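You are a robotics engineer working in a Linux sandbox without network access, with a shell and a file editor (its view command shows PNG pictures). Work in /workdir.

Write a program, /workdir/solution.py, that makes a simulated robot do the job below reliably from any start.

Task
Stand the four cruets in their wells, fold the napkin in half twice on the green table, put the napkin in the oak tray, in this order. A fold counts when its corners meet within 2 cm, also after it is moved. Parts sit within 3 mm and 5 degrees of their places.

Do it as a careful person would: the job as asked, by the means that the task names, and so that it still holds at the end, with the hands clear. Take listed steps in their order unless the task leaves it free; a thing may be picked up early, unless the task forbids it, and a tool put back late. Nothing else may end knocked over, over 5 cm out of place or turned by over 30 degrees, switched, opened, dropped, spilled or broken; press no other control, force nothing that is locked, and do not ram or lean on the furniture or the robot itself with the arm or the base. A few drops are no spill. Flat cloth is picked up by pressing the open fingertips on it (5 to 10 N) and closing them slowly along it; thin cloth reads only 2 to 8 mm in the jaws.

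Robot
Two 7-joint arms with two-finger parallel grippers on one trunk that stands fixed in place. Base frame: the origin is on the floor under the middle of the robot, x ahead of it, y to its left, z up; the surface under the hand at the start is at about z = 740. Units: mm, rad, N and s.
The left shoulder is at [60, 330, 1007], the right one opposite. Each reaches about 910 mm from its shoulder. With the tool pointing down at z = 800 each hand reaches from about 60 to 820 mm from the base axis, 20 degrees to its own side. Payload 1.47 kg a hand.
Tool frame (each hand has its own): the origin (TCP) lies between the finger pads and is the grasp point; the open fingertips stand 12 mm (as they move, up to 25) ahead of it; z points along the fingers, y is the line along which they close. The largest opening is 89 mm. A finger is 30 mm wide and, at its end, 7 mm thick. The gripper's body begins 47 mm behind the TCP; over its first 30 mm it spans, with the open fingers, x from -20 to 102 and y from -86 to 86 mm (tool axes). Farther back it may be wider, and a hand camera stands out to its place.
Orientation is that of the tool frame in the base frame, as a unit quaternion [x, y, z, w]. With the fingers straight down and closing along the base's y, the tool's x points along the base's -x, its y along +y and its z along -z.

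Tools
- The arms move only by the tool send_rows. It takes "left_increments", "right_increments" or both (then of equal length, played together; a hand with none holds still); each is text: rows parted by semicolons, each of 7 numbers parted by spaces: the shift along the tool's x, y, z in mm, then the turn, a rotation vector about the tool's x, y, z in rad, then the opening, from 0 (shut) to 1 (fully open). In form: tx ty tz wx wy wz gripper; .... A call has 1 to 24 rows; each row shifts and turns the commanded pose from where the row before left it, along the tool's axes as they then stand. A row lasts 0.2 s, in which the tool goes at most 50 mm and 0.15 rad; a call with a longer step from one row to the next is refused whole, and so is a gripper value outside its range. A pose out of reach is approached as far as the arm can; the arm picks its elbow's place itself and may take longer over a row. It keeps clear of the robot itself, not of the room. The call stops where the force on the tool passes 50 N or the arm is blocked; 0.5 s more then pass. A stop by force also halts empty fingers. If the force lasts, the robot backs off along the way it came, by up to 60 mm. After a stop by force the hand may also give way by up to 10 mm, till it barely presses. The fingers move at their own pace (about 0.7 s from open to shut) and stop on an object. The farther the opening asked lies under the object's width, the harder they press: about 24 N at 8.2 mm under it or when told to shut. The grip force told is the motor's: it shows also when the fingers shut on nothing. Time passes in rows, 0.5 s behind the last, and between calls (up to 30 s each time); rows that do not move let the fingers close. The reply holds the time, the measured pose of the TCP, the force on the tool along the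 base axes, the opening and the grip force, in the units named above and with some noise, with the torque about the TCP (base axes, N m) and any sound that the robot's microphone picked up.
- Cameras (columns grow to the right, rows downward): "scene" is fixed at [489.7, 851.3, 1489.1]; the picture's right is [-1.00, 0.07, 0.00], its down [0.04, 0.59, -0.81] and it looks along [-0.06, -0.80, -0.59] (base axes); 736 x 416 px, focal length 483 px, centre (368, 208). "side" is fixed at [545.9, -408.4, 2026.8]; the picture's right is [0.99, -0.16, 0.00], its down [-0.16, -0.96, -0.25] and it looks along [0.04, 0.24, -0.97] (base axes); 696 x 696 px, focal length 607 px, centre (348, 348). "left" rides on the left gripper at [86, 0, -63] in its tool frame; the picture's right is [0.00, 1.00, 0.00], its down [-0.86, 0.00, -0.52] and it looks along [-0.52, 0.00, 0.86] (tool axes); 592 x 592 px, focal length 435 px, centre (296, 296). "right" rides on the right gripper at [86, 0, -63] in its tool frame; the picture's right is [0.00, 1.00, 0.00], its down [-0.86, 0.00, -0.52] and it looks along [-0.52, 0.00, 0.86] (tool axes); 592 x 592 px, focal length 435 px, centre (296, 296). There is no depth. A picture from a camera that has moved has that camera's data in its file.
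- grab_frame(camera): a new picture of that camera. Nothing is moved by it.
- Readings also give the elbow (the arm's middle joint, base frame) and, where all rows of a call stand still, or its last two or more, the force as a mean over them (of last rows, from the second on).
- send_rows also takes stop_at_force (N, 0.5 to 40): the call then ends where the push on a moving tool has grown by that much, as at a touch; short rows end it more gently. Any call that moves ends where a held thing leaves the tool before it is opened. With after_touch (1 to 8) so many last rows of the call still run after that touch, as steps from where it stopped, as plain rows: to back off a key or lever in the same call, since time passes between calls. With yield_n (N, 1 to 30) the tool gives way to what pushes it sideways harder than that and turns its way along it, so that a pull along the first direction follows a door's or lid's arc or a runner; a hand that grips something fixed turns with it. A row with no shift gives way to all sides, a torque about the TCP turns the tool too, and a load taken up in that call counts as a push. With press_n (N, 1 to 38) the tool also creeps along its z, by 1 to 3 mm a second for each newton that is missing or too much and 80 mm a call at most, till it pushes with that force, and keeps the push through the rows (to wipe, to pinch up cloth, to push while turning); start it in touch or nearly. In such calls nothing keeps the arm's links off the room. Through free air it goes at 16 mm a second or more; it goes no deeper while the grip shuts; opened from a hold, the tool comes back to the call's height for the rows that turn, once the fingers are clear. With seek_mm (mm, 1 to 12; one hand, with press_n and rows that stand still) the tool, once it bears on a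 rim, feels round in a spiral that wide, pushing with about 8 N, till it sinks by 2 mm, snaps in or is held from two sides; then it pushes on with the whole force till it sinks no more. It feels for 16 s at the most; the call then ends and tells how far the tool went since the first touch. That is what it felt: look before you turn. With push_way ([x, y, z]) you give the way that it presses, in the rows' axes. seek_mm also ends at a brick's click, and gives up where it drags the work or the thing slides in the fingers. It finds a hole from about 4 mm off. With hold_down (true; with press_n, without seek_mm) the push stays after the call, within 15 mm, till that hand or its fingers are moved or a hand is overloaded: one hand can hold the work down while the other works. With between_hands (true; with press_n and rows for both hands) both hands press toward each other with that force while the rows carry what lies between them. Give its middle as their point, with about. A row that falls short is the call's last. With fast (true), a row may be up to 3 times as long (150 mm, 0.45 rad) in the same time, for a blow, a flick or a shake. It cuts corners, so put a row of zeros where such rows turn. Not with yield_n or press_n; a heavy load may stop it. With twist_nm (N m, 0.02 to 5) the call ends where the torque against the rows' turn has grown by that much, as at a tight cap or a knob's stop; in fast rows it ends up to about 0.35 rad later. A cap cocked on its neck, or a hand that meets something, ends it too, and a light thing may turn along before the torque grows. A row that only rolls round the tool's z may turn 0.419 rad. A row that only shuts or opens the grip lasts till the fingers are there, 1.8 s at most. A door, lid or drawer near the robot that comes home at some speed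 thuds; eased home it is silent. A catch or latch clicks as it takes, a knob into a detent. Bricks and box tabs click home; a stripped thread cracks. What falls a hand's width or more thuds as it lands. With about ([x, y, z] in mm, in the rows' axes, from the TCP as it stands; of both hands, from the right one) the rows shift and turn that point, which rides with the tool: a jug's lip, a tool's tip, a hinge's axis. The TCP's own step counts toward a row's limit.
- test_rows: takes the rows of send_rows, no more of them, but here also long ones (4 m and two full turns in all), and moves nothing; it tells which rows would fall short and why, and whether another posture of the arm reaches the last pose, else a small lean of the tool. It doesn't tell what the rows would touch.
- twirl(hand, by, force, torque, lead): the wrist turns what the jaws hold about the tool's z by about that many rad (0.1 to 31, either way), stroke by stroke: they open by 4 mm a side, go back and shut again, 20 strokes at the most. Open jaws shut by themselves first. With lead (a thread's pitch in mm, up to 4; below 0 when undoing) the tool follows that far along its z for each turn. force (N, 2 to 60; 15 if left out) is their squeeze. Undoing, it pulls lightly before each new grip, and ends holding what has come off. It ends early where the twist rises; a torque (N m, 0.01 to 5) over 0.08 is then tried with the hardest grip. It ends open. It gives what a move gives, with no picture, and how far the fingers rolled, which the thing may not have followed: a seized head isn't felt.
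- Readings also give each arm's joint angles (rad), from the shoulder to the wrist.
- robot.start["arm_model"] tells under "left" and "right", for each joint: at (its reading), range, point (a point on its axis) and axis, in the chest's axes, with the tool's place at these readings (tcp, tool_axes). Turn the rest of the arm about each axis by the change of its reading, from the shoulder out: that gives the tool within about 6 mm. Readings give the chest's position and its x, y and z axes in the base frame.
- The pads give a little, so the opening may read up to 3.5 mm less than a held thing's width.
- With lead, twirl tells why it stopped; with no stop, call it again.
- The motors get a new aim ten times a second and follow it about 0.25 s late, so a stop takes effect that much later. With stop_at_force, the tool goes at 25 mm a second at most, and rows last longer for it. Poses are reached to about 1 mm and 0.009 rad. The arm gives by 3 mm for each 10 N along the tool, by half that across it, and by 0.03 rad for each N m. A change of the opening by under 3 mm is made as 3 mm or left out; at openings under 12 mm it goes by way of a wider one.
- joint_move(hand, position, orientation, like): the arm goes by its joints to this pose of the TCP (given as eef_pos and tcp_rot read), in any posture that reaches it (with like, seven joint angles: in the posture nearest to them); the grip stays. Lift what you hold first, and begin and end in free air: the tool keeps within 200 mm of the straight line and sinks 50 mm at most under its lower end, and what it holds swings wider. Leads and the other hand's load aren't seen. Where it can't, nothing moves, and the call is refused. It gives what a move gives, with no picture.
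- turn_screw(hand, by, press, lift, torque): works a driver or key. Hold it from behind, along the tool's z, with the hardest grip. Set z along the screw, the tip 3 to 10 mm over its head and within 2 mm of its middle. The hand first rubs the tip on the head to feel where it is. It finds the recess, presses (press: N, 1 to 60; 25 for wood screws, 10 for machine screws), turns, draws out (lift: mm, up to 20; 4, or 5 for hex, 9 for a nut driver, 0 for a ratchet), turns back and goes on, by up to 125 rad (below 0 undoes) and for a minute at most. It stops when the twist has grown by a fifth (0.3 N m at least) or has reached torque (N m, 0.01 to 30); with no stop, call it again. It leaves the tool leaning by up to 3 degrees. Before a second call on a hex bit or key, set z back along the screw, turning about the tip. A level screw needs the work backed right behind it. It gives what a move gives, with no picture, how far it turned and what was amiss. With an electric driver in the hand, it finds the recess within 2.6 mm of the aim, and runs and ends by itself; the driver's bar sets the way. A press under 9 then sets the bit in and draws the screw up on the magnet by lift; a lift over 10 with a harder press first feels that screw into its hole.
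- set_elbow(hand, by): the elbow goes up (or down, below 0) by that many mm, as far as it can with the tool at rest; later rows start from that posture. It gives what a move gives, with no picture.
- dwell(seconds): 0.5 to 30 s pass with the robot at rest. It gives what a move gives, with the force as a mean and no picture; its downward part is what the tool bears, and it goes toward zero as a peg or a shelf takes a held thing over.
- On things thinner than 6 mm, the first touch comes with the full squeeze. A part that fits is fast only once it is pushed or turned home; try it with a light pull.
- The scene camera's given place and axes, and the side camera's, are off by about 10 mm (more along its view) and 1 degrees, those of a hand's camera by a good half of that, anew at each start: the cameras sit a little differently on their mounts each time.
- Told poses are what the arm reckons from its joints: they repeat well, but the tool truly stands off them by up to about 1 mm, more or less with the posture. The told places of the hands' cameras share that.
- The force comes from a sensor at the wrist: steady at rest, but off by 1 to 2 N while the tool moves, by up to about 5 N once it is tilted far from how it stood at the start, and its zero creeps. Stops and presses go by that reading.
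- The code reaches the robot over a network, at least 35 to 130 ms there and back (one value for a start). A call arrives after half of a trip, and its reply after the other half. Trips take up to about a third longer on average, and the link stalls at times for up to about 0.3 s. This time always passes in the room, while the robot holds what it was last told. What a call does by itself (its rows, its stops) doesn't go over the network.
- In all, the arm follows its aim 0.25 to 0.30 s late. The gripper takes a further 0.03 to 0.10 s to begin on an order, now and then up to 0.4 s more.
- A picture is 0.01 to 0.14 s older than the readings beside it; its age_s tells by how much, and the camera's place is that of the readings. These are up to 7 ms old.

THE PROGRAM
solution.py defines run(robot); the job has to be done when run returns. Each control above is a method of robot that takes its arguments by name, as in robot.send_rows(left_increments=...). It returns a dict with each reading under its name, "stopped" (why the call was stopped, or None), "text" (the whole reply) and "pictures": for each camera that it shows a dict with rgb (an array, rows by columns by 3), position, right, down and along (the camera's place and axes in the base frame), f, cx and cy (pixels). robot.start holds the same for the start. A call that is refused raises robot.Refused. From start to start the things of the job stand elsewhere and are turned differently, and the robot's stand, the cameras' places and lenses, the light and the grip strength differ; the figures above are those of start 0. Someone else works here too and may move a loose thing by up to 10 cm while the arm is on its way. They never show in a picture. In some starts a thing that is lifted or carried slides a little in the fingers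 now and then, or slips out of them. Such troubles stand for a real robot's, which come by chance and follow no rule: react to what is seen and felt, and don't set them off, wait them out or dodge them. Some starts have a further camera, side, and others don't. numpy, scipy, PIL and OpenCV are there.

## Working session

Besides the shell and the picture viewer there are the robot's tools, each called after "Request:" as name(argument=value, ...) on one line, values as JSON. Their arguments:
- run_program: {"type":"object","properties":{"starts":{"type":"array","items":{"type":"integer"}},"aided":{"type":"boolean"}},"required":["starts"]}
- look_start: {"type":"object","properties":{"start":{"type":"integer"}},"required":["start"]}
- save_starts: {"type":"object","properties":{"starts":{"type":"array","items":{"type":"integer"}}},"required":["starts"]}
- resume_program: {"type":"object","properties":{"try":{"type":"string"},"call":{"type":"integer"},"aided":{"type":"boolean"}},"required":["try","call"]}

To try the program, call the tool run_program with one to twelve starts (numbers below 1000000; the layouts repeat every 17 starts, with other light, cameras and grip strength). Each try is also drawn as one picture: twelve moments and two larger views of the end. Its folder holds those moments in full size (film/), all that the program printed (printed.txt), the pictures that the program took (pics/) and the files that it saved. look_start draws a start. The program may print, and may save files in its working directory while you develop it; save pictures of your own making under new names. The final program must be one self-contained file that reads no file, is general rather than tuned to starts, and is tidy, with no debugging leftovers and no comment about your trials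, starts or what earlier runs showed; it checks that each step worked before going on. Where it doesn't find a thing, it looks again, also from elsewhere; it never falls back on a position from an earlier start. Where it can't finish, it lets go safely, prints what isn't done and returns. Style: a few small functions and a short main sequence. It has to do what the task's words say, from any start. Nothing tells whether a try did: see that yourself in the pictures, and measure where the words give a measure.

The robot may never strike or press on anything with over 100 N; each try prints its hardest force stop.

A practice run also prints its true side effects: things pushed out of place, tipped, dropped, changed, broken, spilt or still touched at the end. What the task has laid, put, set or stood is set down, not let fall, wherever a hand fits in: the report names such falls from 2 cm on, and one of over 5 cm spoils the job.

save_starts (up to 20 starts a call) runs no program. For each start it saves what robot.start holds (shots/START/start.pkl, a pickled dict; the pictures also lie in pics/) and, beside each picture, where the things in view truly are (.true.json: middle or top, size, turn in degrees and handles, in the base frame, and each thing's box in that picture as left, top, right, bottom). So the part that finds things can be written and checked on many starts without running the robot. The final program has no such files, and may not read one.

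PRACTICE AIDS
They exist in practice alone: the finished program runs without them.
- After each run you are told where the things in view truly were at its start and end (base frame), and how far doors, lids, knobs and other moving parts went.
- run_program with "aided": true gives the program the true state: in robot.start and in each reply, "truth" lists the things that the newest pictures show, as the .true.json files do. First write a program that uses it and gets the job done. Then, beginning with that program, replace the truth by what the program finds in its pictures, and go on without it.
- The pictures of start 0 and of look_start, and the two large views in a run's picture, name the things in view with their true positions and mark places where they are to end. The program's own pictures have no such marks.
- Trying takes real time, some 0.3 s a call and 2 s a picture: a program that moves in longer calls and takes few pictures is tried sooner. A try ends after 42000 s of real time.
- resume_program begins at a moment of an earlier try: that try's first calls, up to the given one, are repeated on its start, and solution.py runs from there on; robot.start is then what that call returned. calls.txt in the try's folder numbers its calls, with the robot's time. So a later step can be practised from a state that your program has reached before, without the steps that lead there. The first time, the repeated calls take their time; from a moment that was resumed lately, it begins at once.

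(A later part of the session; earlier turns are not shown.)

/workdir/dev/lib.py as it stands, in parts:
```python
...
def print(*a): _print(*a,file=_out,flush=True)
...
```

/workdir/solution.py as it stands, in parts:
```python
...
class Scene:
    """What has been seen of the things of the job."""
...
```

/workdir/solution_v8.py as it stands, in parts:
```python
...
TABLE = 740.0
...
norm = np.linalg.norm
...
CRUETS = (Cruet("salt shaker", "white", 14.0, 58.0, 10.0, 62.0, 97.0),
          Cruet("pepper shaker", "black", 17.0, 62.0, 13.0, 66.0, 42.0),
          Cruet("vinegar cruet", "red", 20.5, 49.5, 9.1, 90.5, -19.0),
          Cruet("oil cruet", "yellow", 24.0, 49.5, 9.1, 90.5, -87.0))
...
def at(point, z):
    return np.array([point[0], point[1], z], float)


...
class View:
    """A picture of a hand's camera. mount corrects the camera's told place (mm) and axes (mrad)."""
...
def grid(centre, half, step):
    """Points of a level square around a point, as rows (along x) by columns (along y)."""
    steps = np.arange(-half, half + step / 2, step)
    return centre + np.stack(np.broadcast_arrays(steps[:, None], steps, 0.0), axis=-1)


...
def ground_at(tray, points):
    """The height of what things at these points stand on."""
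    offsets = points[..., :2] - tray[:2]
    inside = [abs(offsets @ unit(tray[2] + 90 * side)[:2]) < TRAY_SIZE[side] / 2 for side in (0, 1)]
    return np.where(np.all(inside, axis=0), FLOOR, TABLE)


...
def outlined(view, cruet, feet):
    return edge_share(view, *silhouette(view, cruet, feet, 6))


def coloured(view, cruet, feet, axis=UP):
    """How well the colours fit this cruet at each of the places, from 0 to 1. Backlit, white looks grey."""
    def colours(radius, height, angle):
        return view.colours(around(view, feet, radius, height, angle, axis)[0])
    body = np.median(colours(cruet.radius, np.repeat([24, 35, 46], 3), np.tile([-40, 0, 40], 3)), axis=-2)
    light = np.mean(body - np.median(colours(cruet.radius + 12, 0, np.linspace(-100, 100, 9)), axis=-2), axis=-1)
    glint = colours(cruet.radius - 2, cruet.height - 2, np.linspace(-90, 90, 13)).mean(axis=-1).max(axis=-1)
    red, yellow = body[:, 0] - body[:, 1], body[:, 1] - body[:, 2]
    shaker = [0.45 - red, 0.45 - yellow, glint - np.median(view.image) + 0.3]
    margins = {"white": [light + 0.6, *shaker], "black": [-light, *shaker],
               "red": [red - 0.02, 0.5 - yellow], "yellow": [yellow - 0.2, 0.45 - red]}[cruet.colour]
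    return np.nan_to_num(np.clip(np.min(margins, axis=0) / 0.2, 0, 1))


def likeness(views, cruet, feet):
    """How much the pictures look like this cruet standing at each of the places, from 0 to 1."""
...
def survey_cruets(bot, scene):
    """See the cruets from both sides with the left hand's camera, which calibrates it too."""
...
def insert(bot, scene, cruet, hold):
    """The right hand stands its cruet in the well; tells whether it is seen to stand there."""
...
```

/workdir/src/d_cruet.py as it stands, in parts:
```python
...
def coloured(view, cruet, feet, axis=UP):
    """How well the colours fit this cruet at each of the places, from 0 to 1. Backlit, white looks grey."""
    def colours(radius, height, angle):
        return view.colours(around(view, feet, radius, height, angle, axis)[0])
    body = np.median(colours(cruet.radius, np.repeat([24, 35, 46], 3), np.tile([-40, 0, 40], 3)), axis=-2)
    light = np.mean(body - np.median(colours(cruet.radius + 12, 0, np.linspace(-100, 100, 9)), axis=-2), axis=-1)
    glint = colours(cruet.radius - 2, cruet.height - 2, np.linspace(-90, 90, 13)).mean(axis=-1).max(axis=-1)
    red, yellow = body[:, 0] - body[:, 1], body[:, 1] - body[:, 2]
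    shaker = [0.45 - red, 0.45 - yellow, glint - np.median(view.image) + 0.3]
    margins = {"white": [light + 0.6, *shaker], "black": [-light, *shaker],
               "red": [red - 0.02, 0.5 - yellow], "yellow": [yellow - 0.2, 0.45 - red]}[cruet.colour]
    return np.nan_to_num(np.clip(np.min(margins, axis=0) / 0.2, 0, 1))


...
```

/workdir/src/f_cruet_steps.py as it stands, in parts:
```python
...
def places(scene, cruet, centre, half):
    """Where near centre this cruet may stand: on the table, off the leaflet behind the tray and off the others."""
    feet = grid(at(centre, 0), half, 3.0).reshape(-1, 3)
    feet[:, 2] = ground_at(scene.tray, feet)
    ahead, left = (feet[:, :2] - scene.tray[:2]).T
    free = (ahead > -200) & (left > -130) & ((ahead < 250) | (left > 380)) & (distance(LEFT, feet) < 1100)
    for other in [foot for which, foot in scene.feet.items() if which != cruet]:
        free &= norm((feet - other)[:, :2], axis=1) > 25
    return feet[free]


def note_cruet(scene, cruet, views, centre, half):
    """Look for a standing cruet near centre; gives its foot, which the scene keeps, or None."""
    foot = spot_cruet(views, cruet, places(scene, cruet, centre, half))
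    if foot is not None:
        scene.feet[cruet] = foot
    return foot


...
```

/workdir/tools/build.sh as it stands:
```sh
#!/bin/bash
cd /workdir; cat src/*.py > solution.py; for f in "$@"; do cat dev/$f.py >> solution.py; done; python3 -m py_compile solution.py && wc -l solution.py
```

View /tmp/pep.png

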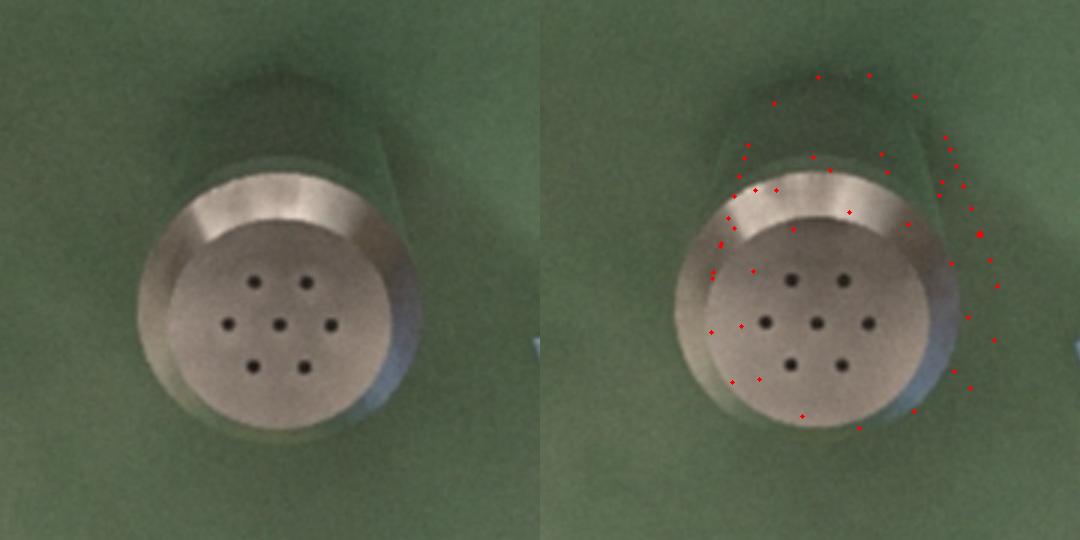

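```bash
cd /workdir && cat > /tmp/app.py <<'E'
import sys, json, glob, os, pickle, numpy as np
sys.path.insert(0,'/workdir')
from PIL import Image
from solution_v8 import *
from multiprocessing import Pool
def load(f):
    j=json.load(open(f[:-4]+'.json')); j['rgb']=np.array(Image.open(f).convert('RGB')); return j
jobs=[]
for mf in sorted(glob.glob('/workdir/runs/*/meta.json')):
    d=os.path.dirname(mf)
    try: M=json.load(open(mf))
    except Exception: continue
    fs=sorted(f for f in glob.glob(d+'/pics/*.png') if not os.path.basename(f).startswith('000'))
    if len(M)!=len(fs): continue
    for m,f in zip(M,fs):
        t=m.get('tag','').split('/')[-1]
        if t.startswith('approach:') and m.get('truth') and 'mount' in m: jobs.append((f,m,t[-3:]))
def one(job):
    f,m,n=job; c=[c for c in CRUETS if c.name.startswith(n)][0]
    v=View(load(f),np.array(m['mount'])); aim=at(m['pos'],TABLE)
    T=[t for t in m['truth'] if t['name']==c.name]
    there=bool(T) and T[0].get('tilt',0)<10 and norm((np.array(T[0]['centre'])-aim)[:2])<10 and T[0]['centre'][2]-c.height/2<744
    gone=(not T) or T[0].get('tilt',0)>45 or norm((np.array(T[0]['centre'])-aim)[:2])>25
    feet=grid(aim,21,3.0).reshape(-1,3); s=likeness([v],c,feet); fine=grid(feet[s.argmax()],2,1.0).reshape(-1,3)
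    out=outlined(v,c,grid(aim,9,1.5).reshape(-1,3)).max()
    # the same look, scored as each of the other cruets and at empty places
    wrong=max(outlined(v,o,grid(aim,9,1.5).reshape(-1,3)).max() for o in CRUETS if o!=c)
    return f[-36:],n,there,gone,s.max(),likeness([v],c,fine).max(),out,wrong
if __name__=='__main__':
    print(len(jobs))
    with Pool(2) as p: R=p.map(one,jobs)
    pickle.dump(R,open('/tmp/app.pkl','wb'))
    np.set_printoptions(precision=2, suppress=True)
    for n in ('sal','pep','vin','oil'):
        a=np.array([r[4:] for r in R if r[1]==n and r[2] and '081_start3667' not in r[0]])
        print(n,len(a),'coarse',np.percentile(a[:,0],[0,2,10,50]),'fine',np.percentile(a[:,1],[0,2,10,50]),'outline',np.percentile(a[:,2],[0,2,10,50]),'as another',a[:,3].max().round(2))
    a=np.array([r[4:] for r in R if r[2] and r[1]=='pep' and '081_start3667' in r[0]]); print('3667',a.min(0),a.max(0))
    a=np.array([r[4:] for r in R if r[3]]); print('gone',len(a),'outline',np.percentile(a[:,2],[50,90,100]),'coarse',np.percentile(a[:,0],[50,90,100]),'fine',np.percentile(a[:,1],[50,90,100]))
E
OMP_NUM_THREADS=1 timeout 570 python3 /tmp/app.py
```

```text
35
sal 2 coarse [0.78 0.78 0.78 0.8 ] fine [0.83 0.83 0.83 0.84] outline [0.83 0.83 0.83 0.83] as another 0.52
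pep 5 coarse [0.67 0.67 0.68 0.7 ] fine [0.69 0.69 0.69 0.79] outline [0.68 0.68 0.69 0.78] as another 0.7
vin 5 coarse [0.76 0.76 0.76 0.78] fine [0.79 0.79 0.79 0.81] outline [0.78 0.78 0.78 0.79] as another 0.63
oil 4 coarse [0.76 0.76 0.76 0.79] fine [0.81 0.81 0.81 0.82] outline [0.8  0.8  0.81 0.82] as another 0.71
3667 [0.43 0.49 0.62 0.57] [0.71 0.79 0.78 0.66]Traceback (most recent call last):
  File "/tmp/app.py", line 38, in <module>
    a=np.array([r[4:] for r in R if r[3]]); print('gone',len(a),'outline',np.percentile(a[:,2],[50,90,100]),'coarse',np.percentile(a[:,0],[50,90,100]),'fine',np.percentile(a[:,1],[50,90,100]))
                                                                                        ~^^^^^
IndexError: too many indices for array: array is 1-dimensional, but 2 were indexed
```

```bash
cd /workdir && cat > /tmp/app2.py <<'E'
import sys, json, glob, os, pickle, numpy as np
sys.path.insert(0,'/workdir')
from PIL import Image
from solution_v8 import *
from multiprocessing import Pool
def meta(f): return json.load(open(f[:-4]+'.json'))
def tcp(j):
    r,d,a=(np.array(j[k]) for k in ('right','down','along'))
    x=-0.857*d-0.515*a; z=-0.515*d+0.857*a
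    return np.array(j['position'])-86*x+63*z
jobs=[]
for d,tray,feet,f0,m in pickle.load(open('/tmp/surveys.pkl','rb')):
    fs=sorted(f for f in glob.glob(d+'/pics/*.png') if not os.path.basename(f).startswith('000'))
    P=[tcp(meta(f)) for f in fs]
    for i,(f,p) in enumerate(zip(fs,P)):
        if abs(p[2]-862)<4 and i+1<len(fs) and ground_at(tray,p)==TABLE:
            jobs.append((f,p,bool(abs(P[i+1][2]-790)<5 and norm((P[i+1]-p)[:2])<25)))
def one(job):
    f,p,taken=job; j=meta(f); j['rgb']=np.array(Image.open(f).convert('RGB')); v=View(j,np.zeros(6)); out=[]
    for c in CRUETS:
        feet=grid(at(p,TABLE),24,3.0).reshape(-1,3); s=likeness([v],c,feet); best=feet[s.argmax()]
        fine=grid(best,2,1.0).reshape(-1,3)
        out.append([s.max(),likeness([v],c,fine).max(),outlined(v,c,fine).max()])
    return f[-33:],taken,np.array(out)
if __name__=='__main__':
    print(len(jobs))
    with Pool(2) as p: R=p.map(one,jobs)
    pickle.dump(R,open('/tmp/app2.pkl','wb'))
    np.set_printoptions(precision=2, suppress=True,linewidth=170)
    for k,c in enumerate(CRUETS):
        a=np.array([r[2] for r in R if r[1] and r[2][:,1].argmax()==k])
        print(c.name[:4],len(a),'coarse',np.percentile(a[:,k,0],[0,2,10,50]),'fine',np.percentile(a[:,k,1],[0,2,10,50]),'as another: coarse',np.delete(a[:,:,0],k,1).max().round(2),'fine',np.delete(a[:,:,1],k,1).max().round(2))
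    print('not taken next:')
    for r in R:
        if not r[1]: print(r[0],r[2][:,0],r[2][:,1])
E
OMP_NUM_THREADS=1 timeout 570 python3 /tmp/app2.py | head -60
```

```text
496
salt 117 coarse [0.52 0.57 0.65 0.76] fine [0.59 0.63 0.75 0.81] as another: coarse 0.61 fine 0.64
pepp 119 coarse [0.49 0.57 0.63 0.72] fine [0.57 0.6  0.67 0.77] as another: coarse 0.65 fine 0.71
vine 118 coarse [0.51 0.54 0.63 0.74] fine [0.55 0.57 0.67 0.78] as another: coarse 0.66 fine 0.69
oil  125 coarse [0.51 0.61 0.66 0.77] fine [0.55 0.63 0.72 0.8 ] as another: coarse 0.68 fine 0.73
not taken next:
/045_start3570/pics/100_right.png [0.25 0.07 0.   0.  ] [0.27 0.08 0.   0.  ]
/045_start3571/pics/182_right.png [0.26 0.19 0.   0.08] [0.29 0.2  0.   0.09]
s/045_start3576/pics/208_left.png [0.18 0.12 0.12 0.24] [0.18 0.14 0.16 0.3 ]
s/051_start3605/pics/071_left.png [0.59 0.73 0.   0.  ] [0.64 0.83 0.   0.  ]
/069_start3631/pics/181_right.png [0.07 0.05 0.   0.  ] [0.13 0.06 0.   0.  ]
s/073_start3637/pics/083_left.png [0.43 0.35 0.   0.  ] [0.44 0.37 0.   0.  ]
s/073_start3637/pics/088_left.png [0.44 0.37 0.   0.  ] [0.44 0.43 0.   0.  ]
/073_start3637/pics/115_right.png [0.45 0.45 0.   0.  ] [0.46 0.47 0.   0.  ]
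s/073_start3640/pics/231_left.png [0.33 0.12 0.   0.09] [0.33 0.13 0.   0.12]
s/079_start3647/pics/101_left.png [0.38 0.3  0.   0.01] [0.41 0.32 0.   0.01]
s/079_start3648/pics/149_left.png [0.05 0.01 0.06 0.28] [0.08 0.01 0.07 0.29]
/079_start3651/pics/193_right.png [0.33 0.37 0.   0.02] [0.35 0.36 0.   0.01]
s/079_start3653/pics/101_left.png [0.45 0.21 0.11 0.09] [0.47 0.21 0.13 0.11]
s/079_start3653/pics/106_left.png [0.56 0.66 0.07 0.05] [0.63 0.73 0.08 0.05]
s/080_start3666/pics/190_left.png [0.2  0.13 0.14 0.23] [0.22 0.15 0.19 0.25]
/080_start3667/pics/107_right.png [0.24 0.34 0.38 0.3 ] [0.25 0.34 0.46 0.36]
/080_start3667/pics/184_right.png [0.18 0.2  0.37 0.32] [0.17 0.3  0.39 0.35]
```

```bash
cd /workdir && python3 - <<'E'
def sub(path, old, new):
    s=open(path).read(); assert s.count(old)==1,(path,old); open(path,'w').write(s.replace(old,new))
sub('src/f_cruet_steps.py','feet = grid(at(centre, 0), half, 3.0).reshape(-1, 3)','feet = grid(at(centre, 0), half, min(3.0, half / 45)).reshape(-1, 3)')
E
tools/build.sh && cp solution.py solution_v8.py && cat > /tmp/pep2.py <<'E'
import sys, json, glob, os, time, pickle, numpy as np
sys.path.insert(0,'/workdir')
from PIL import Image
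from solution_v8 import *
np.set_printoptions(precision=1, suppress=True, linewidth=160)
d='/workdir/runs/081_start3667/'
M=json.load(open(d+'meta.json')); fs=sorted(f for f in glob.glob(d+'pics/*.png') if not os.path.basename(f).startswith('000'))
def load(f):
    j=json.load(open(f[:-4]+'.json')); j['rgb']=np.array(Image.open(f).convert('RGB')); return j
for m,f in zip(M,fs):
    if m['tag'].endswith('approach:pep') and m['hand']=='left':
        sc=Scene(); sc.tray=np.array([560,-380,0.]); v=View(load(f),np.array(m['mount'])); t=time.time()
        print(m['call'],note_cruet(sc,CRUETS[1],[v],at(m['pos'],TABLE),50),'%.2f s'%(time.time()-t), '%.2f'%likeness([v],CRUETS[1],places(Scene(tray=sc.tray),CRUETS[1],at(m['pos'],TABLE),50)).max())
E
OMP_NUM_THREADS=1 python3 /tmp/pep2.py
```

```text
1245 solution.py
69 [771.3 209.  740. ] 0.19 s 0.57
79 [771.4 209.2 740. ] 0.19 s 0.50
89 [771.1 209.1 740. ] 0.15 s 0.58
99 [771.1 209.2 740. ] 0.15 s 0.51
109 [771.4 209.  740. ] 0.16 s 0.58
119 [771.1 209.2 740. ] 0.17 s 0.54
129 [771.2 209.  740. ] 0.16 s 0.54
139 [771.7 205.8 740. ] 0.17 s 0.51
247 [771.3 208.9 740. ] 0.16 s 0.59
257 [771.4 209.  740. ] 0.17 s 0.57
267 [771.  209.1 740. ] 0.16 s 0.55
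277 [771.3 209.1 740. ] 0.16 s 0.53
287 [771.3 208.8 740. ] 0.15 s 0.57
```

```bash
cd /workdir && sed 's/"black": \[-light, \*shaker\]/"black": [0.05 - light, *shaker]/' solution_v8.py > /tmp/solution_t.py && diff solution_v8.py /tmp/solution_t.py | wc -l && sed 's/from solution_v8 import/sys.path.insert(0,"\/tmp")\nfrom solution_t import/' /tmp/pep2.py > /tmp/pep3.py && OMP_NUM_THREADS=1 python3 /tmp/pep3.py | awk '{printf "%s ", $NF}'; echo; cat > /tmp/surv2.py <<'E'
import sys, json, glob, pickle, numpy as np
sys.path[:0]=['/workdir','/tmp']
from PIL import Image
import solution_t as S, solution_v8 as O
from multiprocessing import Pool
def load(f):
    j=json.load(open(f[:-4]+'.json')); j['rgb']=np.array(Image.open(f).convert('RGB')); return j
class B:
    def __init__(s,fs): s.fs=list(fs); s.m=np.zeros(6)
    def look_from(s,*a): return S.View(load(s.fs.pop(0)),s.m)
def one(x):
    d,tray,feet,f0,m=x
    sc=S.Scene(); sc.tray=tray; fs=sorted(glob.glob(d+'/pics/*_left.png'))[1:3]; b=B(fs)
    S.survey_cruets(b,sc); new={c.name:f for c,f in sc.feet.items()}
    diff=max([np.linalg.norm(new[k]-feet[k]) if k in new else 999 for k in feet])
    gaps=[]
    for M in (O,S):
        vs=[M.View(load(f),m) for f in fs]
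        sco=[M.likeness(vs,M.CRUETS[1],M.grid(feet[n],4,1.0).reshape(-1,3)).max() if n in feet else np.nan for n in ('pepper shaker','salt shaker')]
        gaps+=sco
    return diff,len(feet),len(new),*gaps
if __name__=='__main__':
    with Pool(2) as p: r=np.array(p.map(one,pickle.load(open('/tmp/surveys.pkl','rb'))))
    np.set_printoptions(precision=2,suppress=True)
    print('largest change of a foot',r[:,0].max().round(1),'found old/new',r[:,1].sum(),r[:,2].sum())
    print('pepper minus salt-as-pepper: old',np.nanpercentile(r[:,3]-r[:,4],[0,5,50]),'new',np.nanpercentile(r[:,5]-r[:,6],[0,5,50]))
    print('salt-as-pepper max: old',np.nanmax(r[:,4]).round(2),'new',np.nanmax(r[:,6]).round(2))
E
OMP_NUM_THREADS=1 timeout 560 python3 /tmp/surv2.py
```

```text
4
0.69 0.63 0.68 0.66 0.68 0.63 0.65 0.64 0.69 0.68 0.67 0.64 0.68 
largest change of a foot 0.2 found old/new 267.0 267.0
pepper minus salt-as-pepper: old [0.42 0.52 0.75] new [0.35 0.43 0.72]
salt-as-pepper max: old 0.34 new 0.4
```

```bash
cd /workdir && python3 - <<'E'
def sub(path, old, new):
    s=open(path).read(); assert s.count(old)==1,(path,old); open(path,'w').write(s.replace(old,new))
sub('src/d_cruet.py','"black": [-light, *shaker]','"black": [0.05 - light, *shaker]')
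sub('src/d_cruet.py','''from 0 to 1. Backlit, white looks grey."""''','''from 0 to 1.

    Backlit, white looks grey; seen steeply, black looks nearly like the table."""''')
E
tools/build.sh && cp solution.py solution_v8.py && awk 'length>120' solution.py | wc -l && grep -c "dev\|truth" solution.py; df -h /workdir | tail -1
```

```text
1247 solution.py
0
0
/dev/vda        252G  6.4G   75G   8% /
```

Request:
run_program(starts=[3669,3670,3671,3672,3673,3674,3675,3676,3677,3678,3679,3684], aided=false)

```text
start 3669: the program ran to its end; ended at 465 s after 315 calls; force stops 0; side effects: none; picture: runs/082_start3669/film.png
truly, at the start (base frame, mm): salt shaker middle [550.0, 281.0, 771.0], turned -129.0 degrees; pepper shaker middle [653.0, 342.0, 773.0], turned 91.0 degrees; vinegar cruet middle [408.0, 330.0, 785.0], turned 124.0 degrees; oil cruet middle [737.0, 279.0, 785.0], turned -90.0 degrees; napkin middle [521.0, 6.0, 741.0], its own corners [[701.0, -150.0, 741.0], [675.0, 186.0, 741.0], [341.0, 160.0, 741.0], [363.0, -170.0, 741.0]], 100% lying open; green table top [695.0, -33.0, 740.0], turned 90.0 degrees; oak tray top [474.0, -330.0, 748.0], turned 90.0 degrees; oak tray middle [510.0, -330.0, 752.0], turned -90.0 degrees; tray leaflet middle [841.0, -302.0, 873.0], turned -93.0 degrees
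truly, at the end (base frame, mm): salt shaker middle [630.0, -233.0, 779.0], turned -151.0 degrees; pepper shaker middle [630.0, -288.0, 781.0], turned 78.0 degrees; vinegar cruet middle [630.0, -349.0, 793.0], turned 106.0 degrees; oil cruet middle [630.0, -417.0, 793.0], turned -81.0 degrees; napkin middle [477.0, -329.0, 750.0], its own corners [[402.0, -244.0, 750.0], [401.0, -243.0, 751.0], [400.0, -242.0, 752.0], [402.0, -247.0, 749.0]], 26% lying open; green table top [695.0, -33.0, 740.0], turned 90.0 degrees; oak tray top [474.0, -330.0, 748.0], turned 90.0 degrees; oak tray middle [510.0, -330.0, 752.0], turned -90.0 degrees; tray leaflet middle [841.0, -302.0, 873.0], turned -93.0 degrees
The cruets stand in their wells and the folded napkin lies in the tray.

start 3670: the program ran to its end; ended at 463 s after 303 calls; force stops 0; side effects: none; picture: runs/082_start3670/film.png
truly, at the start (base frame, mm): salt shaker middle [736.0, 235.0, 771.0], turned -85.0 degrees; pepper shaker middle [496.0, 252.0, 773.0], turned -148.0 degrees; vinegar cruet middle [276.0, 271.0, 785.0], turned 28.0 degrees; oil cruet middle [433.0, 206.0, 785.0], turned -1.0 degrees; napkin middle [419.0, -33.0, 741.0], its own corners [[617.0, -167.0, 741.0], [552.0, 164.0, 741.0], [223.0, 98.0, 741.0], [283.0, -227.0, 741.0]], 100% lying open; green table top [595.0, -83.0, 740.0], turned 90.0 degrees; oak tray top [374.0, -380.0, 748.0], turned 90.0 degrees; oak tray middle [410.0, -380.0, 752.0], turned -90.0 degrees
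truly, at the end (base frame, mm): salt shaker middle [528.0, -281.0, 779.0], turned -111.0 degrees; pepper shaker middle [529.0, -337.0, 781.0], turned -153.0 degrees; vinegar cruet middle [530.0, -399.0, 793.0], turned 29.0 degrees; oil cruet middle [529.0, -466.0, 793.0], turned 36.0 degrees; napkin middle [371.0, -378.0, 750.0], its own corners [[292.0, -295.0, 750.0], [294.0, -295.0, 750.0], [292.0, -294.0, 751.0], [293.0, -298.0, 749.0]], 26% lying open; green table top [595.0, -83.0, 740.0], turned 90.0 degrees; oak tray top [373.0, -379.0, 748.0], turned 90.0 degrees; oak tray middle [409.0, -379.0, 752.0], turned -90.0 degrees; tray leaflet middle [796.0, -339.0, 873.0], turned -75.0 degrees
The cruets stand in their wells and the folded napkin lies in the tray.

start 3671: the program ran to its end; ended at 390 s after 282 calls; force stops 0; side effects: none; picture: runs/082_start3671/film.png
truly, at the start (base frame, mm): salt shaker middle [389.0, 217.0, 771.0], turned 177.0 degrees; pepper shaker middle [458.0, 300.0, 773.0], turned -67.0 degrees; vinegar cruet middle [601.0, 383.0, 785.0], turned -100.0 degrees; oil cruet middle [683.0, 265.0, 785.0], turned 56.0 degrees; napkin middle [578.0, 68.0, 742.0], its own corners [[768.0, -73.0, 741.0], [723.0, 249.0, 741.0], [390.0, 204.0, 740.0], [432.0, -116.0, 741.0]], 98% lying open; green table top [745.0, -33.0, 740.0], turned 90.0 degrees; oak tray top [524.0, -330.0, 748.0], turned 90.0 degrees; oak tray middle [560.0, -330.0, 752.0], turned -90.0 degrees
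truly, at the end (base frame, mm): salt shaker middle [680.0, -233.0, 779.0], turned 178.0 degrees; pepper shaker middle [679.0, -287.0, 781.0], turned -83.0 degrees; vinegar cruet middle [680.0, -348.0, 793.0], turned -128.0 degrees; oil cruet middle [680.0, -417.0, 793.0], turned 36.0 degrees; napkin middle [524.0, -328.0, 750.0], its own corners [[447.0, -245.0, 749.0], [446.0, -245.0, 750.0], [445.0, -245.0, 751.0], [447.0, -248.0, 749.0]], 26% lying open; green table top [745.0, -33.0, 740.0], turned 90.0 degrees; oak tray top [524.0, -330.0, 748.0], turned 90.0 degrees; oak tray middle [560.0, -330.0, 752.0], turned -90.0 degrees; tray leaflet middle [978.0, -222.0, 873.0], turned -94.0 degrees
The cruets stand in their wells and the folded napkin lies in the tray.

start 3672: the program ran to its end; ended at 413 s after 281 calls; force stops 0; side effects: none; picture: runs/082_start3672/film.png
truly, at the start (base frame, mm): salt shaker middle [670.0, 241.0, 771.0], turned 95.0 degrees; pepper shaker middle [401.0, 217.0, 773.0], turned 11.0 degrees; vinegar cruet middle [487.0, 240.0, 785.0], turned -128.0 degrees; oil cruet middle [587.0, 194.0, 785.0], turned 138.0 degrees; napkin middle [531.0, -85.0, 741.0], its own corners [[723.0, -226.0, 741.0], [671.0, 106.0, 741.0], [339.0, 54.0, 741.0], [387.0, -273.0, 741.0]], 100% lying open; green table top [695.0, -133.0, 740.0], turned 90.0 degrees; oak tray top [474.0, -430.0, 748.0], turned 90.0 degrees; oak tray middle [510.0, -430.0, 752.0], turned -90.0 degrees
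truly, at the end (base frame, mm): salt shaker middle [631.0, -333.0, 779.0], turned 57.0 degrees; pepper shaker middle [629.0, -389.0, 781.0], turned 55.0 degrees; vinegar cruet middle [630.0, -450.0, 793.0], turned -143.0 degrees; oil cruet middle [631.0, -517.0, 793.0], turned 125.0 degrees; napkin middle [471.0, -430.0, 750.0], its own corners [[393.0, -348.0, 749.0], [392.0, -347.0, 750.0], [391.0, -347.0, 751.0], [392.0, -351.0, 749.0]], 25% lying open; green table top [695.0, -133.0, 740.0], turned 90.0 degrees; oak tray top [474.0, -430.0, 748.0], turned 90.0 degrees; oak tray middle [510.0, -430.0, 752.0], turned -90.0 degrees; tray leaflet middle [906.0, -317.0, 873.0], turned -104.0 degrees
The cruets stand in their wells and the folded napkin lies in the tray.

start 3673: the program ran to its end; ended at 395 s after 262 calls; force stops 0; side effects: none; picture: runs/082_start3673/film.png
truly, at the start (base frame, mm): salt shaker middle [371.0, 152.0, 771.0], turned -142.0 degrees; pepper shaker middle [664.0, 115.0, 773.0], turned 132.0 degrees; vinegar cruet middle [674.0, 187.0, 785.0], turned 78.0 degrees; oil cruet middle [439.0, 161.0, 785.0], turned 8.0 degrees; napkin middle [467.0, -134.0, 741.0], its own corners [[650.0, -287.0, 741.0], [619.0, 48.0, 741.0], [284.0, 17.0, 741.0], [312.0, -313.0, 741.0]], 100% lying open; green table top [645.0, -183.0, 740.0], turned 90.0 degrees; oak tray top [424.0, -480.0, 748.0], turned 90.0 degrees; oak tray middle [460.0, -480.0, 752.0], turned -90.0 degrees; tray leaflet middle [832.0, -409.0, 873.0], turned -76.0 degrees
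truly, at the end (base frame, mm): salt shaker middle [577.0, -384.0, 779.0], turned 123.0 degrees; pepper shaker middle [579.0, -439.0, 781.0], turned 105.0 degrees; vinegar cruet middle [579.0, -498.0, 793.0], turned 35.0 degrees; oil cruet middle [580.0, -568.0, 793.0], turned 7.0 degrees; napkin middle [420.0, -479.0, 750.0], its own corners [[342.0, -397.0, 749.0], [341.0, -396.0, 750.0], [340.0, -396.0, 751.0], [341.0, -400.0, 749.0]], 26% lying open; green table top [645.0, -183.0, 740.0], turned 90.0 degrees; oak tray top [423.0, -481.0, 748.0], turned 90.0 degrees; oak tray middle [459.0, -481.0, 752.0], turned -90.0 degrees; tray leaflet middle [832.0, -409.0, 873.0], turned -76.0 degrees
The cruets stand in their wells and the folded napkin lies in the tray.

start 3674: the program ran to its end; ended at 422 s after 301 calls; force stops 0; side effects: none; picture: runs/082_start3674/film.png
truly, at the start (base frame, mm): salt shaker middle [296.0, 328.0, 771.0], turned -48.0 degrees; pepper shaker middle [296.0, 390.0, 773.0], turned -177.0 degrees; vinegar cruet middle [480.0, 376.0, 785.0], turned 64.0 degrees; oil cruet middle [706.0, 302.0, 785.0], turned 84.0 degrees; napkin middle [445.0, 82.0, 741.0], its own corners [[636.0, -60.0, 741.0], [586.0, 273.0, 741.0], [254.0, 222.0, 741.0], [300.0, -105.0, 741.0]], 100% lying open; green table top [595.0, 17.0, 740.0], turned 90.0 degrees; oak tray top [374.0, -280.0, 748.0], turned 90.0 degrees; oak tray middle [410.0, -280.0, 752.0], turned -90.0 degrees; tray leaflet middle [816.0, -183.0, 873.0], turned -99.0 degrees
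truly, at the end (base frame, mm): salt shaker middle [529.0, -181.0, 779.0], turned -80.0 degrees; pepper shaker middle [530.0, -236.0, 781.0], turned 136.0 degrees; vinegar cruet middle [531.0, -297.0, 793.0], turned 39.0 degrees; oil cruet middle [530.0, -364.0, 793.0], turned 67.0 degrees; napkin middle [375.0, -278.0, 750.0], its own corners [[299.0, -194.0, 749.0], [297.0, -194.0, 750.0], [296.0, -193.0, 751.0], [298.0, -197.0, 749.0]], 26% lying open; green table top [595.0, 17.0, 740.0], turned 90.0 degrees; oak tray top [374.0, -279.0, 748.0], turned 90.0 degrees; oak tray middle [410.0, -279.0, 752.0], turned -90.0 degrees; tray leaflet middle [816.0, -183.0, 873.0], turned -99.0 degrees
The cruets stand in their wells and the folded napkin lies in the tray.

start 3675: the program ran to its end; ended at 434 s after 286 calls; force stops 0; side effects: none; picture: runs/082_start3675/film.png
truly, at the start (base frame, mm): salt shaker middle [350.0, 285.0, 771.0], turned 160.0 degrees; pepper shaker middle [638.0, 226.0, 773.0], turned -82.0 degrees; vinegar cruet middle [701.0, 211.0, 785.0], turned -20.0 degrees; oil cruet middle [471.0, 261.0, 785.0], turned -67.0 degrees; napkin middle [494.0, -27.0, 741.0], its own corners [[690.0, -162.0, 741.0], [627.0, 168.0, 741.0], [298.0, 106.0, 741.0], [356.0, -219.0, 741.0]], 100% lying open; green table top [695.0, -83.0, 740.0], turned 90.0 degrees; oak tray top [474.0, -380.0, 748.0], turned 90.0 degrees; oak tray middle [510.0, -380.0, 752.0], turned -90.0 degrees
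truly, at the end (base frame, mm): salt shaker middle [631.0, -283.0, 779.0], turned 154.0 degrees; pepper shaker middle [630.0, -339.0, 781.0], turned -94.0 degrees; vinegar cruet middle [630.0, -399.0, 793.0], turned -32.0 degrees; oil cruet middle [629.0, -467.0, 793.0], turned -77.0 degrees; napkin middle [475.0, -377.0, 750.0], its own corners [[397.0, -295.0, 749.0], [396.0, -294.0, 750.0], [395.0, -294.0, 751.0], [397.0, -297.0, 749.0]], 27% lying open; green table top [695.0, -83.0, 740.0], turned 90.0 degrees; oak tray top [474.0, -380.0, 748.0], turned 90.0 degrees; oak tray middle [510.0, -380.0, 752.0], turned -90.0 degrees; tray leaflet middle [867.0, -306.0, 873.0], turned -92.0 degrees
The cruets stand in their wells and the folded napkin lies in the tray.

start 3676: the program ran to its end; ended at 551 s after 387 calls; force stops 0; side effects: none; picture: runs/082_start3676/film.png
truly, at the start (base frame, mm): salt shaker middle [575.0, 254.0, 771.0], turned 114.0 degrees; pepper shaker middle [456.0, 369.0, 773.0], turned 58.0 degrees; vinegar cruet middle [428.0, 229.0, 785.0], turned -125.0 degrees; oil cruet middle [605.0, 356.0, 785.0], turned -62.0 degrees; napkin middle [563.0, 6.0, 741.0], its own corners [[766.0, -120.0, 741.0], [689.0, 204.0, 741.0], [362.0, 130.0, 741.0], [434.0, -193.0, 741.0]], 100% lying open; green table top [745.0, -33.0, 740.0], turned 90.0 degrees; oak tray top [524.0, -330.0, 748.0], turned 90.0 degrees; oak tray middle [560.0, -330.0, 752.0], turned -90.0 degrees
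truly, at the end (base frame, mm): salt shaker middle [680.0, -232.0, 779.0], turned 99.0 degrees; pepper shaker middle [680.0, -288.0, 781.0], turned 11.0 degrees; vinegar cruet middle [680.0, -349.0, 793.0], turned -123.0 degrees; oil cruet middle [681.0, -418.0, 793.0], turned -88.0 degrees; napkin middle [504.0, 37.0, 744.0], its own corners [[435.0, 127.0, 741.0], [435.0, 126.0, 742.0], [403.0, 99.0, 741.0], [429.0, 115.0, 741.0]], 27% lying open; green table top [745.0, -33.0, 740.0], turned 90.0 degrees; oak tray top [524.0, -330.0, 748.0], turned 90.0 degrees
Stopped: the fingers get no hold of the folded napkin. Not done: put it in the tray.

start 3677: the program ran to its end; ended at 431 s after 312 calls; force stops 0; side effects: none; picture: runs/082_start3677/film.png
truly, at the start (base frame, mm): salt shaker middle [573.0, 268.0, 771.0], turned 22.0 degrees; pepper shaker middle [443.0, 366.0, 773.0], turned 58.0 degrees; vinegar cruet middle [382.0, 187.0, 785.0], turned 175.0 degrees; oil cruet middle [310.0, 232.0, 785.0], turned -35.0 degrees; napkin middle [445.0, -18.0, 741.0], its own corners [[636.0, -160.0, 741.0], [586.0, 172.0, 741.0], [254.0, 122.0, 741.0], [300.0, -206.0, 741.0]], 100% lying open; green table top [595.0, -83.0, 740.0], turned 90.0 degrees; oak tray top [374.0, -380.0, 748.0], turned 90.0 degrees; oak tray middle [410.0, -380.0, 752.0], turned -90.0 degrees; tray leaflet middle [770.0, -247.0, 873.0], turned -98.0 degrees
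truly, at the end (base frame, mm): salt shaker middle [530.0, -282.0, 779.0], turned -7.0 degrees; pepper shaker middle [531.0, -337.0, 781.0], turned 28.0 degrees; vinegar cruet middle [531.0, -399.0, 793.0], turned 146.0 degrees; oil cruet middle [530.0, -466.0, 793.0], turned -37.0 degrees; napkin middle [375.0, -378.0, 750.0], its own corners [[300.0, -294.0, 749.0], [298.0, -293.0, 750.0], [296.0, -293.0, 751.0], [299.0, -297.0, 749.0]], 26% lying open; green table top [595.0, -83.0, 740.0], turned 90.0 degrees; oak tray top [374.0, -380.0, 748.0], turned 90.0 degrees; oak tray middle [410.0, -380.0, 752.0], turned -90.0 degrees; tray leaflet middle [770.0, -247.0, 873.0], turned -98.0 degrees
The cruets stand in their wells and the folded napkin lies in the tray.

start 3678: the program ran to its end; ended at 435 s after 298 calls; force stops 0; side effects: none; picture: runs/082_start3678/film.png
truly, at the start (base frame, mm): salt shaker middle [663.0, 227.0, 771.0], turned 57.0 degrees; pepper shaker middle [487.0, 255.0, 773.0], turned 172.0 degrees; vinegar cruet middle [361.0, 366.0, 785.0], turned -7.0 degrees; oil cruet middle [251.0, 401.0, 785.0], turned -129.0 degrees; napkin middle [408.0, 55.0, 741.0], its own corners [[592.0, -96.0, 741.0], [558.0, 238.0, 741.0], [224.0, 204.0, 741.0], [254.0, -125.0, 741.0]], 100% lying open; green table top [595.0, -33.0, 740.0], turned 90.0 degrees; oak tray top [374.0, -330.0, 748.0], turned 90.0 degrees; oak tray middle [410.0, -330.0, 752.0], turned -90.0 degrees; tray leaflet middle [780.0, -297.0, 873.0], turned -95.0 degrees
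truly, at the end (base frame, mm): salt shaker middle [530.0, -232.0, 779.0], turned 41.0 degrees; pepper shaker middle [530.0, -288.0, 781.0], turned 160.0 degrees; vinegar cruet middle [530.0, -349.0, 793.0], turned -51.0 degrees; oil cruet middle [530.0, -417.0, 793.0], turned 172.0 degrees; napkin middle [373.0, -327.0, 750.0], its own corners [[296.0, -245.0, 750.0], [293.0, -245.0, 751.0], [293.0, -244.0, 752.0], [297.0, -248.0, 749.0]], 26% lying open; green table top [595.0, -33.0, 740.0], turned 90.0 degrees; oak tray top [374.0, -330.0, 748.0], turned 90.0 degrees; oak tray middle [410.0, -330.0, 752.0], turned -90.0 degrees; tray leaflet middle [780.0, -297.0, 873.0], turned -95.0 degrees
The cruets stand in their wells and the folded napkin lies in the tray.

start 3679: the program ran to its end; ended at 377 s after 258 calls; force stops 0; side effects: none; picture: runs/082_start3679/film.png
truly, at the start (base frame, mm): salt shaker middle [503.0, 254.0, 771.0], turned 40.0 degrees; pepper shaker middle [486.0, 147.0, 773.0], turned 158.0 degrees; vinegar cruet middle [672.0, 227.0, 785.0], turned -104.0 degrees; oil cruet middle [411.0, 114.0, 785.0], turned 61.0 degrees; napkin middle [595.0, -68.0, 741.0], its own corners [[786.0, -210.0, 741.0], [736.0, 123.0, 741.0], [404.0, 72.0, 741.0], [450.0, -255.0, 741.0]], 100% lying open; green table top [745.0, -133.0, 740.0], turned 90.0 degrees; oak tray top [524.0, -430.0, 748.0], turned 90.0 degrees
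truly, at the end (base frame, mm): salt shaker middle [679.0, -333.0, 779.0], turned 53.0 degrees; pepper shaker middle [680.0, -389.0, 781.0], turned -147.0 degrees; vinegar cruet middle [680.0, -450.0, 793.0], turned -107.0 degrees; oil cruet middle [680.0, -518.0, 793.0], turned 56.0 degrees; napkin middle [524.0, -427.0, 750.0], its own corners [[447.0, -345.0, 750.0], [445.0, -345.0, 751.0], [443.0, -344.0, 752.0], [447.0, -346.0, 749.0]], 26% lying open; green table top [745.0, -133.0, 740.0], turned 90.0 degrees; oak tray top [524.0, -430.0, 748.0], turned 90.0 degrees; oak tray middle [560.0, -430.0, 752.0], turned -90.0 degrees; tray leaflet middle [917.0, -282.0, 873.0], turned -94.0 degrees
The cruets stand in their wells and the folded napkin lies in the tray.

start 3684: the program ran to its end; ended at 407 s after 279 calls; force stops 0; side effects: none; picture: runs/082_start3684/film.png
truly, at the start (base frame, mm): salt shaker middle [403.0, 198.0, 771.0], turned -10.0 degrees; pepper shaker middle [772.0, 210.0, 773.0], turned -160.0 degrees; vinegar cruet middle [435.0, 279.0, 785.0], turned -93.0 degrees; oil cruet middle [553.0, 280.0, 785.0], turned 90.0 degrees; napkin middle [595.0, -18.0, 741.0], its own corners [[786.0, -160.0, 741.0], [736.0, 173.0, 741.0], [404.0, 122.0, 741.0], [450.0, -205.0, 741.0]], 100% lying open; green table top [745.0, -83.0, 740.0], turned 90.0 degrees; oak tray top [524.0, -380.0, 748.0], turned 90.0 degrees; oak tray middle [560.0, -380.0, 752.0], turned -90.0 degrees
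truly, at the end (base frame, mm): salt shaker middle [680.0, -283.0, 779.0], turned -16.0 degrees; pepper shaker middle [681.0, -337.0, 781.0], turned -175.0 degrees; vinegar cruet middle [681.0, -399.0, 793.0], turned -106.0 degrees; oil cruet middle [681.0, -466.0, 793.0], turned 76.0 degrees; napkin middle [529.0, -381.0, 751.0], its own corners [[457.0, -293.0, 749.0], [455.0, -292.0, 750.0], [453.0, -293.0, 751.0], [454.0, -300.0, 749.0]], 26% lying open; green table top [745.0, -83.0, 740.0], turned 90.0 degrees; oak tray top [524.0, -380.0, 748.0], turned 90.0 degrees; oak tray middle [560.0, -380.0, 752.0], turned -90.0 degrees; tray leaflet middle [935.0, -325.0, 873.0], turned -95.0 degrees
The cruets stand in their wells and the folded napkin lies in the tray.
```

```bash
cd /workdir/runs/082_start3676 && python3 - <<'E'
from PIL import Image, ImageDraw
import glob,os
fs=sorted(glob.glob('pics/*_right.png'))[-10:]
S=330;C=5
im=Image.new('RGB',(S*C,S*2))
for i,f in enumerate(fs):
    t=Image.open(f).convert('RGB').resize((S,S),Image.LANCZOS)
    ImageDraw.Draw(t).text((3,3),os.path.basename(f)[:5],fill=(255,255,0))
    im.paste(t,(S*(i%C),S*(i//C)))
im.save('/tmp/m3676.png')
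E
awk '$1>262 {printf "%s:%s:%s ", $1,$2,substr($4,1,4)}' calls.txt | fold -w 200
```

```text
263:357.2:send 264:358.9:send 265:366.1:send 266:367.6:send 267:368.8:send 268:369.7:send 269:371.3:send 270:372.1:send 271:373.8:send 272:375.3:send 273:378.1:send 274:379.9:join 275:381.6:join 276:3
83.5:join 277:385.8:join 278:386.8:join 279:387.9:join 280:388.0:grab 281:390.0:join 282:391.9:join 283:393.7:join 284:395.6:join 285:396.8:join 286:397.9:join 287:400.6:send 288:401.8:send 289:403.5:
send 290:404.7:send 291:406.2:send 292:408.3:send 293:409.9:send 294:411.6:send 295:413.8:send 296:417.0:send 297:418.3:send 298:419.3:send 299:421.4:send 300:424.2:send 301:426.3:join 302:427.8:join 
303:428.9:join 304:430.5:join 305:431.8:join 306:433.0:join 307:434.2:join 308:434.3:grab 309:435.9:join 310:437.2:join 311:438.5:join 312:438.5:grab 313:440.5:join 314:442.2:join 315:443.8:send 316:4
44.7:send 317:445.9:send 318:448.7:send 319:450.2:send 320:451.4:send 321:452.4:send 322:453.8:send 323:454.6:send 324:455.5:send 325:456.9:send 326:458.4:join 327:460.2:join 328:461.9:join 329:461.9:
grab 330:464.4:join 331:466.6:join 332:468.1:send 333:469.1:send 334:470.3:send 335:473.0:send 336:474.6:send 337:475.8:send 338:476.8:send 339:478.1:send 340:478.9:send 341:479.9:send 342:481.4:send 
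343:483.0:join 344:484.7:join 345:486.5:join 346:486.5:grab 347:488.6:join 348:490.3:join 349:492.0:join 350:493.8:send 351:494.9:send 352:496.1:send 353:498.8:send 354:500.4:send 355:501.6:send 356:5
02.5:send 357:503.9:send 358:504.6:send 359:505.8:send 360:507.1:send 361:508.8:join 362:510.6:join 363:512.3:join 364:512.4:grab 365:514.9:join 366:517.0:join 367:518.6:send 368:519.5:send 369:520.7:
send 370:523.5:send 371:531.2:send 372:533.4:send 373:534.9:send 374:536.2:send 375:537.2:send 376:538.6:send 377:539.3:send 378:540.3:send 379:541.8:send 380:543.4:join 381:545.1:join 382:546.9:join 
383:547.0:grab 384:548.1:send 385:549.0:send 386:549.8:send 387:550.5:send 
```

View /tmp/m3676.png

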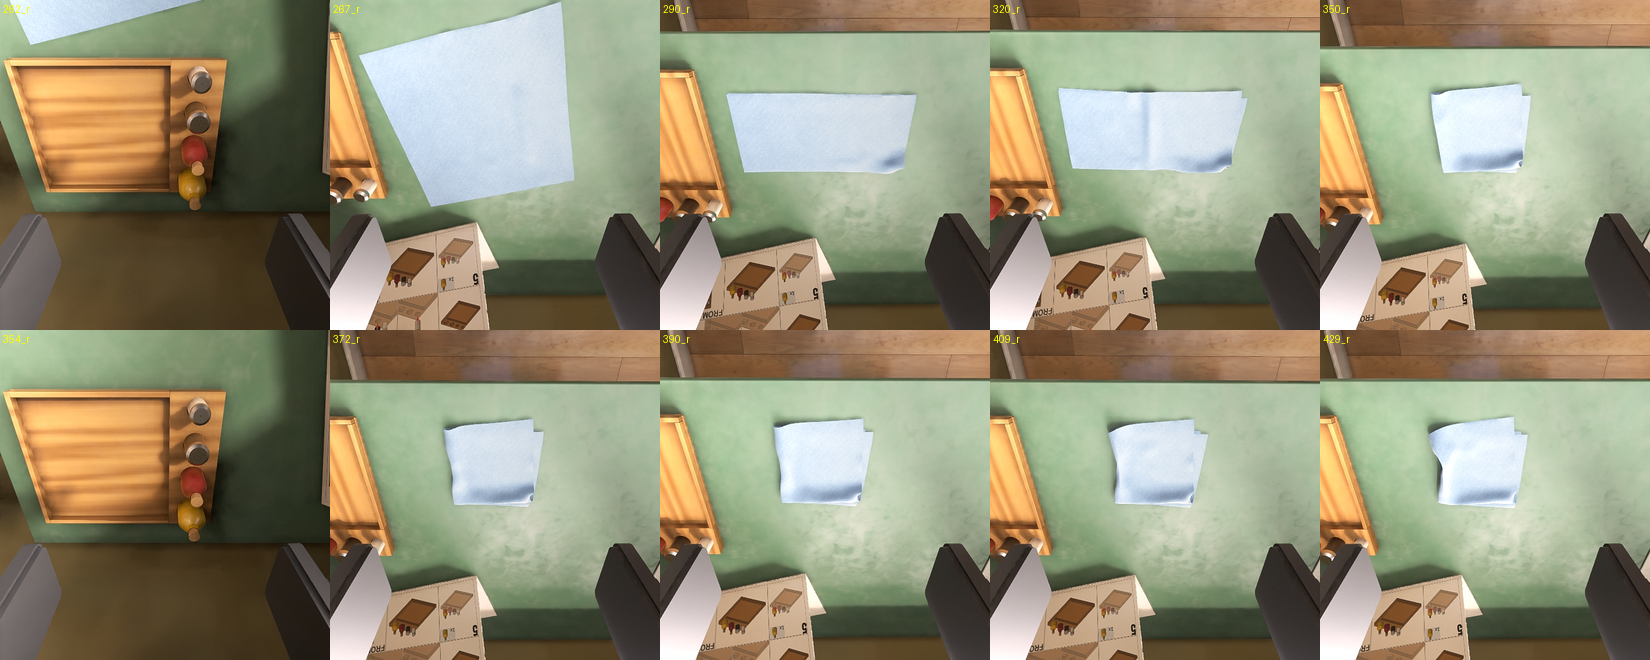

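```bash
cd /workdir && cat tools/res.sh | head -20; echo ----; cat dev/e41.py | head -40; echo ----; grep -l "take_pack\|put_in_tray" dev/e*.py | tr '\n' ' '; echo; grep -n "arm_model\|chest position" solution.py | cut -c1-140
```

```text
#!/bin/bash
for d in $(ls -d runs/$1_* | sort -t t -k3 -n); do echo "== ${d#*start} $(head -1 $d/log.txt | tr -d "'{}:," | cut -c1-${2:-45})"; grep -E "TRY" $d/log.txt | cut -c4-150; grep -E "RES[23]|  #" $d/log.txt | cut -c1-120 | tr '\n' ';'; echo; done
----

_k=[3516,3518,3521,3523,3527,3540,3525,3528,3530,3533,3535,3538].index(startno())
LOW=[20,20,32,32][_k%4]; print('V','new' if _k%2 else 'old',LOW)
def lay(bot, ends, rots, heading, lean):
    paths = {hand: [] for hand in ends}
    new=_k%2
    for ahead in np.linspace(-280, 0, 15) if new else np.interp(np.linspace(0,1,13),[0, 0.4, 0.92, 1],[-235, -135, -14, 0]):
        height = np.interp(ahead, [-280 if new else -235, -135, -14, 0], [(182 if new else 162)-LOW, 140-LOW, 15, 10])
        trailing = Rot.from_rotvec(unit(heading + 90) * np.radians(lean * max(0, 1 + ahead / 160)))
        for hand, end in ends.items():
            rot = trailing * rots[hand]
            paths[hand].append((end + unit(heading) * ahead + UP * height - rot.apply([0, 0, 25]), rot, 0))
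    bot.line({hand: (bot.pos(hand) + UP * ((164 if new else 158)-LOW), None, None) for hand in ends}, step=30)
    bot.line({hand: (path[0][0]+UP*(0 if new else 14),path[0][1], None) for hand, path in paths.items()}, step=30)
    bot.play(paths)
    release(bot, ends, UP * 60 + unit(heading) * 35)
def _run(robot):
    bot,scene=Bot(robot),Scene(); find_tray(bot,scene)
    try:
        flatten(bot,scene,WHOLE); lay_strip(bot,scene); find_napkin(bot,scene,STRIP)
    except Failed as e: print('Stopped',e)
----
dev/e30.py dev/e31.py dev/e32.py dev/e33.py dev/e38.py dev/e40.py 
162:        model = self.robot.start["arm_model"][hand]
163:        turn, shift, points = np.eye(3), np.array(self.robot.start["chest position"], float), []
```

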